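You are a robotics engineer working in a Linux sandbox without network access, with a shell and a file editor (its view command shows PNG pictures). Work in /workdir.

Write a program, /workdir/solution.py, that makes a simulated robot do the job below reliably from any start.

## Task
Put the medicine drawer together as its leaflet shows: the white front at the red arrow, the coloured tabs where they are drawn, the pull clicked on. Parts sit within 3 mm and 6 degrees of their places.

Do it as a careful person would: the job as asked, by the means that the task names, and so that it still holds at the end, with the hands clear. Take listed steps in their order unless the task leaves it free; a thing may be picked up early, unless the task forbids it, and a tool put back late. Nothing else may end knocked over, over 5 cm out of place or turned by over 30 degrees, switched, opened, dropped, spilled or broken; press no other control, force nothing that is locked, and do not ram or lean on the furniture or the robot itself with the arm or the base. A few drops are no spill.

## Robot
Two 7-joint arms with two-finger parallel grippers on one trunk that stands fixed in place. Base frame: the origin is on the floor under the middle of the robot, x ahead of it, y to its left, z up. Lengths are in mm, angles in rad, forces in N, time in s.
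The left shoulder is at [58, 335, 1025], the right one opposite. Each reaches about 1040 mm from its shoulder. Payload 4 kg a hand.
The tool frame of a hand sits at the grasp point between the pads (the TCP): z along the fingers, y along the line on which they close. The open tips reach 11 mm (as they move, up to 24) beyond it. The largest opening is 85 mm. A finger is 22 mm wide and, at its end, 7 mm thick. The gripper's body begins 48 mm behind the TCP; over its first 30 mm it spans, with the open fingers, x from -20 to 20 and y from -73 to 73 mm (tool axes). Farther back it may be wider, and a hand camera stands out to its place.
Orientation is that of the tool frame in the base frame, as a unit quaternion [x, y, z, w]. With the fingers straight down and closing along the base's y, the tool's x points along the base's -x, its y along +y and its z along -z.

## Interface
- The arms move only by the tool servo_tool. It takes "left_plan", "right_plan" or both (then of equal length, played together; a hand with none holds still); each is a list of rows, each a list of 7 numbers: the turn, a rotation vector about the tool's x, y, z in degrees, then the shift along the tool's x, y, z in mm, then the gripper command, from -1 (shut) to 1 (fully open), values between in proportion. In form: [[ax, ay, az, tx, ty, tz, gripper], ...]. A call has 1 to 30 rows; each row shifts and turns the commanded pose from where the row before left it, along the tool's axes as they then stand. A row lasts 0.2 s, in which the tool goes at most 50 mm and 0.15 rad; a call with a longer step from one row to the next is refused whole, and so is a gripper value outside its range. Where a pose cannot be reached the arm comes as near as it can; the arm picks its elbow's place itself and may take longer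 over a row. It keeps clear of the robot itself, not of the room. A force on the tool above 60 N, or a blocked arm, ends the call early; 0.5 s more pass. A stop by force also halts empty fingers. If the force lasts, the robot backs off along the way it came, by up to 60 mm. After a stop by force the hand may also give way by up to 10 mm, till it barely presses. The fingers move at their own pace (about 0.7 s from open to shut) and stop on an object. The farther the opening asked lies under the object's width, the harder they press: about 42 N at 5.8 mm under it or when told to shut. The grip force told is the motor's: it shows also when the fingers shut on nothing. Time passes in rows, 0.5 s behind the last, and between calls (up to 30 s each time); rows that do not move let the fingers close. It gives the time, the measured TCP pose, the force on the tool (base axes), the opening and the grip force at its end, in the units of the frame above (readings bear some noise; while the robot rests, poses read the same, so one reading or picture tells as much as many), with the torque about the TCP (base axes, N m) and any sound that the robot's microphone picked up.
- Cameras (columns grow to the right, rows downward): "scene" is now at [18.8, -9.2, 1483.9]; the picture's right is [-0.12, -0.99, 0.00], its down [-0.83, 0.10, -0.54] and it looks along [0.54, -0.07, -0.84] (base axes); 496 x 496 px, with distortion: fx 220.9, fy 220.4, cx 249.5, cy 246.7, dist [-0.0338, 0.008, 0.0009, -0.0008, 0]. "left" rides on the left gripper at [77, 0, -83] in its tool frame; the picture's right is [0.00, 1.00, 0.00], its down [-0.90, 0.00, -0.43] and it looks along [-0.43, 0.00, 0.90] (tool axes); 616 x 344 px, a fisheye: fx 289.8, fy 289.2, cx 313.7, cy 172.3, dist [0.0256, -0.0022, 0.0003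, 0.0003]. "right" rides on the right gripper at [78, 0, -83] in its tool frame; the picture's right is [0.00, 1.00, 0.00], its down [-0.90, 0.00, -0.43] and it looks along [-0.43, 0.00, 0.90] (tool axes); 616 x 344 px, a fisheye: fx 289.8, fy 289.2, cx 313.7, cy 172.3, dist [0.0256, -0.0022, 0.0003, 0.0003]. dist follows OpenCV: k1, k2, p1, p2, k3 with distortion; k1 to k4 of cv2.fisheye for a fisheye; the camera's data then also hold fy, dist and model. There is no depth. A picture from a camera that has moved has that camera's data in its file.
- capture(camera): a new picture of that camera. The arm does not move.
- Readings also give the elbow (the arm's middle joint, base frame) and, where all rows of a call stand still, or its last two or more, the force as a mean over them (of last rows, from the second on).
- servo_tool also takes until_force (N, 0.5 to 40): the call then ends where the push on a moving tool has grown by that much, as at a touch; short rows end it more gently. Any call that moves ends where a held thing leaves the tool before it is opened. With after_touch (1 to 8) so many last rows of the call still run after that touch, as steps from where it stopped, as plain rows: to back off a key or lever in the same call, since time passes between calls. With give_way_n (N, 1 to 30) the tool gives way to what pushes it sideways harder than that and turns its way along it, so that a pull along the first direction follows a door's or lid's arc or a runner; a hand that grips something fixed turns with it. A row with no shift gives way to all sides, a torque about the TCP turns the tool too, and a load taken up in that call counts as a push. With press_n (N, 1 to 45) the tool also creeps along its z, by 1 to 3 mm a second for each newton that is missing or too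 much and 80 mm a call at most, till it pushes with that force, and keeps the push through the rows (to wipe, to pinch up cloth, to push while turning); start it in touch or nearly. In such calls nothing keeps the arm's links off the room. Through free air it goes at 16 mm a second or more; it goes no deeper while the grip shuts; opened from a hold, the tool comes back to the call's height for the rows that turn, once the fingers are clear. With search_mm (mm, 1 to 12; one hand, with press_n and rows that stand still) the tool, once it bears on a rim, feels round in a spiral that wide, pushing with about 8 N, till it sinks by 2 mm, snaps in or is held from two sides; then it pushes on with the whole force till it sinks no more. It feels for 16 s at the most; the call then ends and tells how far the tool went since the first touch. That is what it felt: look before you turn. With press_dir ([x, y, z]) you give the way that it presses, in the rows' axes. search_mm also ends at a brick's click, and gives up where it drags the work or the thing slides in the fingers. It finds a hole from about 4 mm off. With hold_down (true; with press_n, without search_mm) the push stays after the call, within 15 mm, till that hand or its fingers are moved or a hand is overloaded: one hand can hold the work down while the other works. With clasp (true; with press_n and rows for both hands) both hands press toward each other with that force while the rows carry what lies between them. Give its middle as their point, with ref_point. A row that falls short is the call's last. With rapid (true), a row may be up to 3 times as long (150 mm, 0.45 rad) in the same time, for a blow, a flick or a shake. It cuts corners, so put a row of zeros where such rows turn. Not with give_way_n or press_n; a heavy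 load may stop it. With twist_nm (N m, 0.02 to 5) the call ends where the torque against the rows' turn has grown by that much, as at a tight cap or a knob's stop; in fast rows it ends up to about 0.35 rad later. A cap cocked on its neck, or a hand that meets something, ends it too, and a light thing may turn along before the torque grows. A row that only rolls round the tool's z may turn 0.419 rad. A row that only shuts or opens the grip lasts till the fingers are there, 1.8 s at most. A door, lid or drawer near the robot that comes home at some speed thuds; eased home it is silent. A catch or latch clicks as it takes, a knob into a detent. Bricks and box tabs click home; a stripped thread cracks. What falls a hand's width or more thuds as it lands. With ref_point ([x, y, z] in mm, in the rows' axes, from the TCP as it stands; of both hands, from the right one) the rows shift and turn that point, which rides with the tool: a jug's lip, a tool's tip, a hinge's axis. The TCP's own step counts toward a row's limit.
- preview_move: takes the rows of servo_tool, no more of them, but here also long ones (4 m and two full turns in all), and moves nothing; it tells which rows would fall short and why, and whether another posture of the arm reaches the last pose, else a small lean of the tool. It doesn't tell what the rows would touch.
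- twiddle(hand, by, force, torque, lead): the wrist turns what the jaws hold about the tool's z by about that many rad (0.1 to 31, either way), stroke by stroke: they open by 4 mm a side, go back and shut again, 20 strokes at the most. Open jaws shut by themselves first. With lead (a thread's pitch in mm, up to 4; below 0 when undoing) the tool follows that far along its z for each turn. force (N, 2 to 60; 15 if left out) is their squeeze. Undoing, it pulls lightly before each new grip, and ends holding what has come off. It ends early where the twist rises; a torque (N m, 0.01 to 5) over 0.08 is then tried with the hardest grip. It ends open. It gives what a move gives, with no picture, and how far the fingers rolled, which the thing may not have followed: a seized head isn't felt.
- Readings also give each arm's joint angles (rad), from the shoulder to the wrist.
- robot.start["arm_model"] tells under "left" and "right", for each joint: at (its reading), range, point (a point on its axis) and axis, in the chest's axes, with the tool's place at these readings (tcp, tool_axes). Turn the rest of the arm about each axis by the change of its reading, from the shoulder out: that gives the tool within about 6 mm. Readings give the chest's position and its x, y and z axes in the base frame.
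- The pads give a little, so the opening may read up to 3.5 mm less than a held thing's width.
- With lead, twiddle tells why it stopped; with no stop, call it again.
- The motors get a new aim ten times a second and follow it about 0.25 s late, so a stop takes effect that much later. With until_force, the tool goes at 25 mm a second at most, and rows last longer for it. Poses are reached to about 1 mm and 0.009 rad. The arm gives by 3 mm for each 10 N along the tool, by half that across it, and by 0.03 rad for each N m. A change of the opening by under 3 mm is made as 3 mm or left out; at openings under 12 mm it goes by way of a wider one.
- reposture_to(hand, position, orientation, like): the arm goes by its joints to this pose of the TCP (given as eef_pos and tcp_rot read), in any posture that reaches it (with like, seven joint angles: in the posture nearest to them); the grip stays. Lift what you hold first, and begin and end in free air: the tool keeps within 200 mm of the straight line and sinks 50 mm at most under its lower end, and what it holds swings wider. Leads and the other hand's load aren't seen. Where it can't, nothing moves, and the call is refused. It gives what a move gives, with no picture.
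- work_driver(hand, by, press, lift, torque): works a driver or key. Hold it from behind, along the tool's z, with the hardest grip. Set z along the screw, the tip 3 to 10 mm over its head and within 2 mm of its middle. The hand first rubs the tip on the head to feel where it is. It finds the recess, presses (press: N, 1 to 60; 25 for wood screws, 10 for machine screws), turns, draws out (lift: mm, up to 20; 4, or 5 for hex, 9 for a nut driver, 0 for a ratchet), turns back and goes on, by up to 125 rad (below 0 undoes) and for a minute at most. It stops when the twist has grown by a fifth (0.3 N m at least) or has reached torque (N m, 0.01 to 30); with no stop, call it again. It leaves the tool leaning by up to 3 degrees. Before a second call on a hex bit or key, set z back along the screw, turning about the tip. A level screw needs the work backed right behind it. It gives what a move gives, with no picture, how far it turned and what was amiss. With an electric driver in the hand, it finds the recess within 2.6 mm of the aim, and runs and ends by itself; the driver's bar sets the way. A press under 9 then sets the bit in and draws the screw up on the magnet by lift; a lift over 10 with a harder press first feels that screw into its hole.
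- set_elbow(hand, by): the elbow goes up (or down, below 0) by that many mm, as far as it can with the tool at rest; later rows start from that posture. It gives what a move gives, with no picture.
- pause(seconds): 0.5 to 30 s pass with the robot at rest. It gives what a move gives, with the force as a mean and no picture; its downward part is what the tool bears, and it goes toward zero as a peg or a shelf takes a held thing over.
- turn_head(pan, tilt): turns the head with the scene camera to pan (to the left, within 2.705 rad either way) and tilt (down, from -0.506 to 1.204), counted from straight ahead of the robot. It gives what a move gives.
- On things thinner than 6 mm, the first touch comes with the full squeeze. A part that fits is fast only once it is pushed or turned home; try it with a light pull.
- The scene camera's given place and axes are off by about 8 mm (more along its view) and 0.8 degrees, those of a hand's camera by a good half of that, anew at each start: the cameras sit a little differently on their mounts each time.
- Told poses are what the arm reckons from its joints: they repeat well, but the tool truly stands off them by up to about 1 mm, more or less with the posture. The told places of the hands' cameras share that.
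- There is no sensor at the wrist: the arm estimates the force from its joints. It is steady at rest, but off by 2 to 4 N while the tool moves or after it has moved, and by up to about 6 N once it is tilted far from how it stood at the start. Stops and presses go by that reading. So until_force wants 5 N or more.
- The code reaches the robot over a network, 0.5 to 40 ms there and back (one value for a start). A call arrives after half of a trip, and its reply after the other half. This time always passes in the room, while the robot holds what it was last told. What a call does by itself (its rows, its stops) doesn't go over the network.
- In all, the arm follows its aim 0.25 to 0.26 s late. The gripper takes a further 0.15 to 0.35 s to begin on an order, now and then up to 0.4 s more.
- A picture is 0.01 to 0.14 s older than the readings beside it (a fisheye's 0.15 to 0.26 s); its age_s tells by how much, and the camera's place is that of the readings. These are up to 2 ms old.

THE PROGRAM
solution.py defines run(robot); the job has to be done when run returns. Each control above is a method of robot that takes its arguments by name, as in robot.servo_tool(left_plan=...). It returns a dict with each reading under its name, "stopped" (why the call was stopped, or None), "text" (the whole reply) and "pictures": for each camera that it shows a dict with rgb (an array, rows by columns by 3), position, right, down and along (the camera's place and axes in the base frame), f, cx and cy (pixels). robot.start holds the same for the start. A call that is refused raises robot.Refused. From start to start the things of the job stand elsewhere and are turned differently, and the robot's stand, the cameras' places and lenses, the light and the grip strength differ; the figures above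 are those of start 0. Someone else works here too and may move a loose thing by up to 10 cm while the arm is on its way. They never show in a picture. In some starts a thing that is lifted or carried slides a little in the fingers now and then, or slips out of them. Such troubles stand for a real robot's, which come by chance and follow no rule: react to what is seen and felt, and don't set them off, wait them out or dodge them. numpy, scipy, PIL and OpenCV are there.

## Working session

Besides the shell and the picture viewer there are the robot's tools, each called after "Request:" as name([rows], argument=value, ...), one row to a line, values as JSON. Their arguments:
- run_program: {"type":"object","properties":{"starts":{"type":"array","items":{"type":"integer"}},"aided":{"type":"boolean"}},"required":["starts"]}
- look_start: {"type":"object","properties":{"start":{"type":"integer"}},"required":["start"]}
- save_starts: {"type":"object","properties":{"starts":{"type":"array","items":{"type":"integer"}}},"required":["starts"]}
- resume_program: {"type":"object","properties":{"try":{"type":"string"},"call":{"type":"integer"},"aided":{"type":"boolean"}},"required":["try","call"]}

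Start 0 reads:
clock: 0.0
left_eef_pos: [443.4, 608.7, 1047.8]
left_tcp_rot: [0.0, 1.0, 0.0, 0.0]
left_ft_force: [0.0, 0.0, 0.0]
left_moment: [0.0, 0.0, 0.0]
left_width: 85.3
left_grasp_force: 0.0
left_joint angles: [-0.335, 0.415, 0.463, 1.358, -0.183, 1.41, -2.347]
left_elbow: [221.2, 392.9, 1408.9]
right_eef_pos: [417.0, -193.7, 1093.8]
right_tcp_rot: [0.0, 1.0, 0.001, 0.001]
right_ft_force: [0.0, 0.0, 0.0]
right_moment: [0.0, 0.0, 0.0]
right_width: 85.3
right_grasp_force: 0.0
right_joint angles: [-0.302, 0.26, -0.867, 1.501, 0.197, 1.471, 2.573]
right_elbow: [156.0, -367.8, 1433.0]
chest position: [0.1, 0.1, 1024.9]
chest axes: [[1.0, -0.0002, 0.0], [0.0002, 1.0, 0.0], [0.0, 0.0, 1.0]]
head pan, tilt: [-0.124, 1.0]
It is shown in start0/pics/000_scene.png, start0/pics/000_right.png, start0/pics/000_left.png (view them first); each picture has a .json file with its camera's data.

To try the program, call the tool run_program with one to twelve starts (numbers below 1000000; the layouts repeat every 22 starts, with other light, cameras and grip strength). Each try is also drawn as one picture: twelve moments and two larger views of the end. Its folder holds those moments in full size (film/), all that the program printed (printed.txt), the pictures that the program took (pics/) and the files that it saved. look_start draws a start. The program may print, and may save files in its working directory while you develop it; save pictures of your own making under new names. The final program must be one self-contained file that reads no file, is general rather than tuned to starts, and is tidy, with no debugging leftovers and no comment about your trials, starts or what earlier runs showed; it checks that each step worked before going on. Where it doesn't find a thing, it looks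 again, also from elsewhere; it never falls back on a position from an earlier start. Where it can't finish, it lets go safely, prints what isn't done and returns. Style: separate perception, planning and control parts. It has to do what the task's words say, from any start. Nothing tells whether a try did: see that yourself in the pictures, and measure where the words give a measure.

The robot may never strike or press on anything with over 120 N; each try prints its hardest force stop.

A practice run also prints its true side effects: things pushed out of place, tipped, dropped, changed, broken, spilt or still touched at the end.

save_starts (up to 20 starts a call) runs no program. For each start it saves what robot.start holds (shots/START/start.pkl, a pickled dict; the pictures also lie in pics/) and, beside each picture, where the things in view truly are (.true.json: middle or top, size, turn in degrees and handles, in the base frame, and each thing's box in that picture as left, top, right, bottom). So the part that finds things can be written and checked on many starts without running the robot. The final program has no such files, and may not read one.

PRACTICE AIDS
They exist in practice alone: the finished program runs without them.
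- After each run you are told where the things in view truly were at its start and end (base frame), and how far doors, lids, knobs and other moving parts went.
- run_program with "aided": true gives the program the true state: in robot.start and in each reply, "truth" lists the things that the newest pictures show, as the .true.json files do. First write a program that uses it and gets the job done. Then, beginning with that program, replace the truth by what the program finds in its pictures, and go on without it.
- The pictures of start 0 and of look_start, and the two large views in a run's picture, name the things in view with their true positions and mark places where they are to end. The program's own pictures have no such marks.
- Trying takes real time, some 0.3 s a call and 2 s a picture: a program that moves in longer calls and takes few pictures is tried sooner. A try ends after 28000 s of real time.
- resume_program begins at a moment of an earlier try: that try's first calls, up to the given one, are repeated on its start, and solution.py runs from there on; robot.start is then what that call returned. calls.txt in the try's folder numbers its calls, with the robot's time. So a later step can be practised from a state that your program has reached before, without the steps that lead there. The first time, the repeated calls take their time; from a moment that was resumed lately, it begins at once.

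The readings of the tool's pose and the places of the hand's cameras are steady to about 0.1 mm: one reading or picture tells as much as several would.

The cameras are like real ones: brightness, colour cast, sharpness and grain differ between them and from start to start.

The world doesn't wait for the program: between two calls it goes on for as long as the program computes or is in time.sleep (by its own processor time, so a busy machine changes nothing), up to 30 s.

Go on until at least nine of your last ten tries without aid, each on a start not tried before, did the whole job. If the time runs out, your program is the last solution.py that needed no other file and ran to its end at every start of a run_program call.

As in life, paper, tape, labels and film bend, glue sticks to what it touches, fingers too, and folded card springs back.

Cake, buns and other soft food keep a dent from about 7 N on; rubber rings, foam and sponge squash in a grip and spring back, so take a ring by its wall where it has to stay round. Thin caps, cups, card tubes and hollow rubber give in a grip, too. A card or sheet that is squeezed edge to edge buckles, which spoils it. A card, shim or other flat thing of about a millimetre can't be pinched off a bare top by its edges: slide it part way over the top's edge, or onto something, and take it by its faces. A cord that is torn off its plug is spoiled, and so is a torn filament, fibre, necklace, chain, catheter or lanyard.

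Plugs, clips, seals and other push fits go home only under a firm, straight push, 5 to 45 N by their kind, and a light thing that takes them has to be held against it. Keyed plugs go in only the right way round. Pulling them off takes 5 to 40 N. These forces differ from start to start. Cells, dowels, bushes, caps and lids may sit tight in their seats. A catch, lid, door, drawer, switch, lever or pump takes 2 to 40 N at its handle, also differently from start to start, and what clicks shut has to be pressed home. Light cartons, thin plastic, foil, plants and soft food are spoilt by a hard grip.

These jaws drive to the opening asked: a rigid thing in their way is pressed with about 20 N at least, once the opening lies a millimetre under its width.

```bash
cd /workdir; ls -laR . | head -50; cat start0/pics/*.json; nproc; python3 -c "import cv2, scipy, numpy; print(cv2.__version__, scipy.__version__, numpy.__version__)"
```

```text
.:
total 16
drwxr-xr-x  4 agent agent 4096 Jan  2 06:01 .
drwxr-xr-x 22 root  root  4096 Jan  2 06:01 ..
drwxr-xr-x  2 agent agent 4096 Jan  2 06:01 pics
drwxr-xr-x  3 agent agent 4096 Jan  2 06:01 start0

./pics:
total 8
drwxr-xr-x 2 agent agent 4096 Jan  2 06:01 .
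drwxr-xr-x 4 agent agent 4096 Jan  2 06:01 ..

./start0:
total 12
drwxr-xr-x 3 agent agent 4096 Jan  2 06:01 .
drwxr-xr-x 4 agent agent 4096 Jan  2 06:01 ..
drwxr-xr-x 2 agent agent 4096 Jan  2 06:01 pics

./start0/pics:
total 980
drwxr-xr-x 2 agent agent   4096 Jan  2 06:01 .
drwxr-xr-x 3 agent agent   4096 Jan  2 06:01 ..
-rw-r--r-- 1 agent agent    269 Jan  1  1970 000_left.json
-rw-r--r-- 1 agent agent 312450 Jan  1  1970 000_left.png
-rw-r--r-- 1 agent agent    269 Jan  1  1970 000_right.json
-rw-r--r-- 1 agent agent 300025 Jan  1  1970 000_right.png
-rw-r--r-- 1 agent agent    273 Jan  1  1970 000_scene.json
-rw-r--r-- 1 agent agent 363227 Jan  1  1970 000_scene.png
{"position": [367.1, 610.1, 1131.1], "right": [0.0005, 1.0, 0.0008], "down": [0.9021, -0.0008, 0.4315], "along": [0.4315, 0.0004, -0.9021], "f": 289.8, "cx": 313.7, "cy": 172.3, "fy": 289.2, "dist": [0.0256, -0.0022, 0.0003, 0.0003], "model": "fisheye", "age_s": 0.236}{"position": [338.3, -193.9, 1175.6], "right": [0.0004, 1.0, 0.0019], "down": [0.9014, -0.0012, 0.4331], "along": [0.4331, 0.0015, -0.9014], "f": 289.8, "cx": 313.7, "cy": 172.3, "fy": 289.2, "dist": [0.0256, -0.0022, 0.0003, 0.0003], "model": "fisheye", "age_s": 0.21}{"position": [18.8, -9.2, 1483.9], "right": [-0.1233, -0.9924, 0.0], "down": [-0.8347, 0.1037, -0.5409], "along": [0.5368, -0.0667, -0.8411], "f": 220.9, "cx": 249.5, "cy": 246.7, "fy": 220.4, "dist": [-0.0338, 0.008, 0.0009, -0.0008, 0], "model": "radial", "age_s": 0.095}2
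4.12.0 1.16.1 2.3.5
```

View /workdir/start0/pics/000_scene.png

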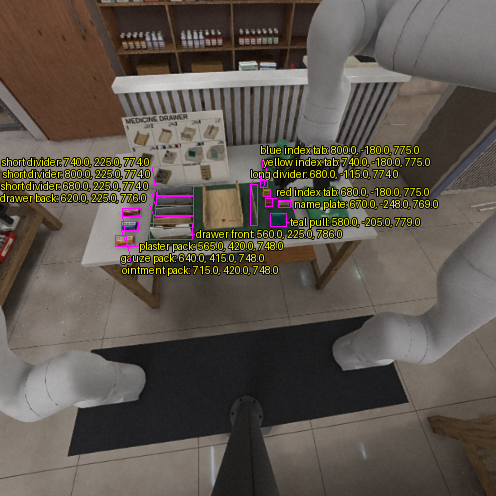

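View /workdir/start0/pics/000_right.png

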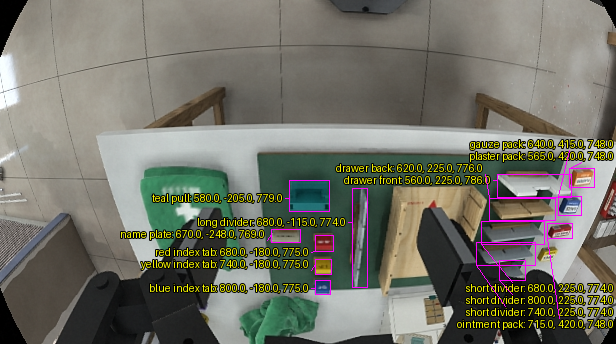

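View /workdir/start0/pics/000_left.png

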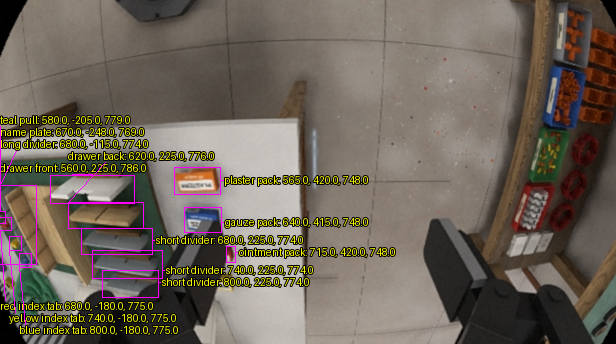

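Request:
save_starts(starts=[0,1,2,3,4,5,6,7,8,9,10,11,12,13,14,15,16,17,18,19])

```text
shots/0: start.pkl, pics/000_scene.true.json, pics/000_right.true.json, pics/000_left.true.json
shots/1: start.pkl, pics/000_scene.true.json, pics/000_right.true.json, pics/000_left.true.json
shots/2: start.pkl, pics/000_scene.true.json, pics/000_right.true.json, pics/000_left.true.json
shots/3: start.pkl, pics/000_scene.true.json, pics/000_right.true.json, pics/000_left.true.json
shots/4: start.pkl, pics/000_scene.true.json, pics/000_right.true.json, pics/000_left.true.json
shots/5: start.pkl, pics/000_scene.true.json, pics/000_right.true.json, pics/000_left.true.json
shots/6: start.pkl, pics/000_scene.true.json, pics/000_right.true.json, pics/000_left.true.json
shots/7: start.pkl, pics/000_scene.true.json, pics/000_right.true.json, pics/000_left.true.json
shots/8: start.pkl, pics/000_scene.true.json, pics/000_right.true.json, pics/000_left.true.json
shots/9: start.pkl, pics/000_scene.true.json, pics/000_right.true.json, pics/000_left.true.json
shots/10: start.pkl, pics/000_scene.true.json, pics/000_right.true.json, pics/000_left.true.json
shots/11: start.pkl, pics/000_scene.true.json, pics/000_right.true.json, pics/000_left.true.json
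shots/12: start.pkl, pics/000_scene.true.json, pics/000_right.true.json, pics/000_left.true.json
shots/13: start.pkl, pics/000_scene.true.json, pics/000_right.true.json, pics/000_left.true.json
shots/14: start.pkl, pics/000_scene.true.json, pics/000_right.true.json, pics/000_left.true.json
shots/15: start.pkl, pics/000_scene.true.json, pics/000_right.true.json, pics/000_left.true.json
shots/16: start.pkl, pics/000_scene.true.json, pics/000_right.true.json, pics/000_left.true.json
shots/17: start.pkl, pics/000_scene.true.json, pics/000_right.true.json, pics/000_left.true.json
shots/18: start.pkl, pics/000_scene.true.json, pics/000_right.true.json, pics/000_left.true.json
shots/19: start.pkl, pics/000_scene.true.json, pics/000_right.true.json, pics/000_left.true.json
```

Request:
look_start(start=1)

```text
clock: 0.0
left_eef_pos: [529.2, 124.4, 1007.3]
left_tcp_rot: [-0.001, 1.0, 0.0, 0.0]
left_ft_force: [0.0, 0.0, 0.0]
left_moment: [0.0, 0.0, 0.0]
left_width: 85.1
left_grasp_force: 0.1
left_joint angles: [0.11, 0.572, -0.536, 1.283, 0.286, 1.363, 2.508]
left_elbow: [284.9, 312.0, 1380.0]
right_eef_pos: [409.8, -209.1, 1086.3]
right_tcp_rot: [0.001, 1.0, 0.0, 0.0]
right_ft_force: [0.0, 0.0, 0.0]
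right_moment: [0.0, 0.0, 0.0]
right_width: 85.1
right_grasp_force: 0.0
right_joint angles: [-0.579, 0.365, -1.274, 1.55, 0.349, 1.485, 2.435]
right_elbow: [174.9, -417.0, 1419.9]
chest position: [0.1, -0.1, 1024.7]
chest axes: [[1.0, -0.0002, 0.0], [0.0002, 1.0, 0.0], [0.0, 0.0, 1.0]]
head pan, tilt: [0.035, 0.892]
pictures: runs/002_start1/pics/000_scene.png, runs/002_start1/pics/000_right.png, runs/002_start1/pics/000_left.png
```

```bash
cd /workdir; ls shots/0 shots/0/pics; cat shots/0/pics/000_scene.true.json; echo; python3 -c "
import pickle
d=pickle.load(open('shots/0/start.pkl','rb'))
for k,v in d.items():
    if k=='pictures':
        for c,p in v.items(): print(c,{a:(b if a!='rgb' else b.shape) for a,b in p.items()})
    else: print(k,':',v)
"
```

```text
shots/0:
pics
start.pkl

shots/0/pics:
000_left.json
000_left.png
000_left.true.json
000_right.json
000_right.png
000_right.true.json
000_scene.json
000_scene.png
000_scene.true.json
{"time_s": 0.0, "things": [{"name": "drawer front", "centre": [560.0, 225.0, 786.0], "size": [147.0, 8.0, 70.0], "yaw": -90.0, "tilt": 0, "foot_top_z": [751.0, 821.0], "box": [149, 223, 192, 239]}, {"name": "drawer back", "centre": [620.0, 225.0, 776.0], "size": [147.0, 8.0, 50.0], "yaw": 90.0, "tilt": 0, "foot_top_z": [751.0, 801.0], "box": [153, 215, 193, 227]}, {"name": "long divider", "centre": [680.0, -115.0, 774.0], "size": [197.0, 4.0, 46.0], "yaw": 0.0, "tilt": 0, "foot_top_z": [751.0, 797.0], "box": [250, 184, 257, 225]}, {"name": "short divider", "centre": [680.0, 225.0, 774.0], "size": [147.0, 4.0, 46.0], "yaw": -90.0, "tilt": 0, "foot_top_z": [751.0, 797.0], "box": [155, 205, 193, 216]}, {"name": "red index tab", "centre": [680.0, -180.0, 775.0], "size": [30.0, 11.0, 32.0], "yaw": -90.0, "tilt": 0, "foot_top_z": [759.0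, 791.0], "box": [265, 198, 272, 206]}, {"name": "short divider", "centre": [800.0, 225.0, 774.0], "size": [147.0, 4.0, 46.0], "yaw": -90.0, "tilt": 0, "foot_top_z": [751.0, 797.0], "box": [157, 185, 193, 196]}, {"name": "yellow index tab", "centre": [740.0, -180.0, 775.0], "size": [30.0, 11.0, 32.0], "yaw": -90.0, "tilt": 0, "foot_top_z": [759.0, 791.0], "box": [263, 189, 270, 196]}, {"name": "short divider", "centre": [740.0, 225.0, 774.0], "size": [147.0, 4.0, 46.0], "yaw": -90.0, "tilt": 0, "foot_top_z": [751.0, 797.0], "box": [156, 195, 193, 205]}, {"name": "blue index tab", "centre": [800.0, -180.0, 775.0], "size": [30.0, 11.0, 32.0], "yaw": -90.0, "tilt": 0, "foot_top_z": [759.0, 791.0], "box": [260, 180, 267, 187]}, {"name": "name plate", "centre": [670.0, -248.0, 769.0], "size": [50.0, 2.0, 36.0], "yaw": -90.0, "tilt": 0, "foot_top_z": [751.0, 787.0], "box": [278, 200, 290, 207]}, {"name": "teal pull", "centre": [580.0, -205.0, 779.0], "size": [62.0, 35.0, 40.0], "yaw": -90.0, "tilt": 3, "foot_top_z": [758.0, 799.0], "box": [270, 213, 286, 226]}, {"name": "plaster pack", "centre": [565.0, 420.0, 748.0], "size": [66.0, 34.0, 17.0], "yaw": -87.0, "tilt": 0, "foot_top_z": [740.0, 757.0], "box": [115, 235, 135, 246]}, {"name": "gauze pack", "centre": [640.0, 415.0, 748.0], "size": [56.0, 36.0, 17.0], "yaw": -94.0, "tilt": 0, "foot_top_z": [740.0, 757.0], "box": [121, 221, 138, 230]}, {"name": "ointment pack", "centre": [715.0, 420.0, 748.0], "size": [70.0, 24.0, 17.0], "yaw": -88.0, "tilt": 0, "foot_top_z": [740.0, 757.0], "box": [122, 208, 141, 216]}]}
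stopped : None
text : clock: 0.0
left_eef_pos: [443.4, 608.7, 1047.8]
left_tcp_rot: [0.0, 1.0, 0.0, 0.0]
left_ft_force: [0.0, 0.0, 0.0]
left_moment: [0.0, 0.0, 0.0]
left_width: 85.3
left_grasp_force: 0.0
left_joint angles: [-0.335, 0.415, 0.463, 1.358, -0.183, 1.41, -2.347]
left_elbow: [221.2, 392.9, 1408.9]
right_eef_pos: [417.0, -193.7, 1093.8]
right_tcp_rot: [0.0, 1.0, 0.001, 0.001]
right_ft_force: [0.0, 0.0, 0.0]
right_moment: [0.0, 0.0, 0.0]
right_width: 85.3
right_grasp_force: 0.0
right_joint angles: [-0.302, 0.26, -0.867, 1.501, 0.197, 1.471, 2.573]
right_elbow: [156.0, -367.8, 1433.0]
chest position: [0.1, 0.1, 1024.9]
chest axes: [[1.0, -0.0002, 0.0], [0.0002, 1.0, 0.0], [0.0, 0.0, 1.0]]
head pan, tilt: [-0.124, 1.0]
clock : 0.0
left_eef_pos : [443.4, 608.7, 1047.8]
left_tcp_rot : [0.0, 1.0, 0.0, 0.0]
left_ft_force : [0.0, 0.0, 0.0]
left_moment : [0.0, 0.0, 0.0]
left_width : 85.3
left_grasp_force : 0.0
left_joint angles : [-0.335, 0.415, 0.463, 1.358, -0.183, 1.41, -2.347]
left_elbow : [221.2, 392.9, 1408.9]
right_eef_pos : [417.0, -193.7, 1093.8]
right_tcp_rot : [0.0, 1.0, 0.001, 0.001]
right_ft_force : [0.0, 0.0, 0.0]
right_moment : [0.0, 0.0, 0.0]
right_width : 85.3
right_grasp_force : 0.0
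right_joint angles : [-0.302, 0.26, -0.867, 1.501, 0.197, 1.471, 2.573]
right_elbow : [156.0, -367.8, 1433.0]
chest position : [0.1, 0.1, 1024.9]
chest axes : [[1.0, -0.0002, 0.0], [0.0002, 1.0, 0.0], [0.0, 0.0, 1.0]]
head pan, tilt : [-0.124, 1.0]
scene {'position': array([  18.8,   -9.2, 1483.9]), 'right': array([-0.1233, -0.9924,  0.    ]), 'down': array([-0.8347,  0.1037, -0.5409]), 'along': array([ 0.5368, -0.0667, -0.8411]), 'f': 220.9, 'cx': 249.5, 'cy': 246.7, 'fy': 220.4, 'dist': array([-0.0338,  0.008 ,  0.0009, -0.0008,  0.    ]), 'model': 'radial', 'age_s': 0.095, 'rgb': (496, 496, 3)}
right {'position': array([ 338.3, -193.9, 1175.6]), 'right': array([4.0e-04, 1.0e+00, 1.9e-03]), 'down': array([ 0.9014, -0.0012,  0.4331]), 'along': array([ 0.4331,  0.0015, -0.9014]), 'f': 289.8, 'cx': 313.7, 'cy': 172.3, 'fy': 289.2, 'dist': array([ 0.0256, -0.0022,  0.0003,  0.0003]), 'model': 'fisheye', 'age_s': 0.21, 'rgb': (344, 616, 3)}
left {'position': array([ 367.1,  610.1, 1131.1]), 'right': array([5.e-04, 1.e+00, 8.e-04]), 'down': array([ 9.021e-01, -8.000e-04,  4.315e-01]), 'along': array([ 4.315e-01,  4.000e-04, -9.021e-01]), 'f': 289.8, 'cx': 313.7, 'cy': 172.3, 'fy': 289.2, 'dist': array([ 0.0256, -0.0022,  0.0003,  0.0003]), 'model': 'fisheye', 'age_s': 0.236, 'rgb': (344, 616, 3)}
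arm_model : {'left': {'at': [-0.33563, 0.41591, 0.46216, 1.35752, -0.18343, 1.41058, -2.34834], 'range': [[-3.05433, 3.05433], [-2.19911, 2.19911], [-3.05433, 3.05433], [0.03491, 2.53073], [-3.05433, 3.05433], [-2.04204, 2.04204], [-3.05433, 3.05433]], 'point': [[60.0, 330.0, -128.4], [58.2, 335.1, 0.0], [136.4, 369.1, 192.4], [221.0, 392.6, 383.7], [369.7, 534.6, 349.3], [443.2, 609.0, 332.3], [443.3, 608.8, 164.9]], 'axis': [[0.0, 0.0, -1.0], [-0.3294, 0.9442, 0.0], [0.3815, 0.1331, 0.9147], [-0.6799, 0.7108, 0.1802], [0.6928, 0.7032, -0.1599], [-0.7124, 0.7018, 0.0001], [-0.0003, -0.0002, -1.0]], 'slides': [False, False, False, False, False, False, False], 'tcp': [443.2, 608.8, 22.8], 'tool_axes': [[-1.0, 0.0004, 0.0003], [0.0004, 1.0, -0.0002], [-0.0003, -0.0002, -1.0]]}, 'right': {'at': [-0.30159, 0.25988, -0.86743, 1.50029, 0.19809, 1.47114, 2.57279], 'range': [[-3.05433, 3.05433], [-2.19911, 2.19911], [-3.05433, 3.05433], [0.03491, 2.53073], [-3.05433, 3.05433], [-2.04204, 2.04204], [-3.05433, 3.05433]], 'point': [[60.0, -330.0, -128.4], [58.4, -335.1, 0.0], [108.1, -357.3, 203.3], [156.5, -368.0, 407.9], [328.0, -251.0, 388.8], [416.8, -194.1, 378.4], [416.9, -193.8, 211.0]], 'axis': [[0.0, 0.0, 1.0], [0.2971, 0.9548, 0.0], [-0.2454, 0.0764, -0.9664], [-0.5116, 0.8366, 0.196], [-0.8387, -0.5358, 0.0977], [-0.5383, 0.8427, 0.0002], [-0.0014, -0.0011, 1.0]], 'slides': [False, False, False, False, False, False, False], 'tcp': [417.1, -193.6, 68.9], 'tool_axes': [[-1.0, 0.0004, -0.0014], [0.0004, 1.0, 0.0011], [0.0014, 0.0011, -1.0]]}}
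```

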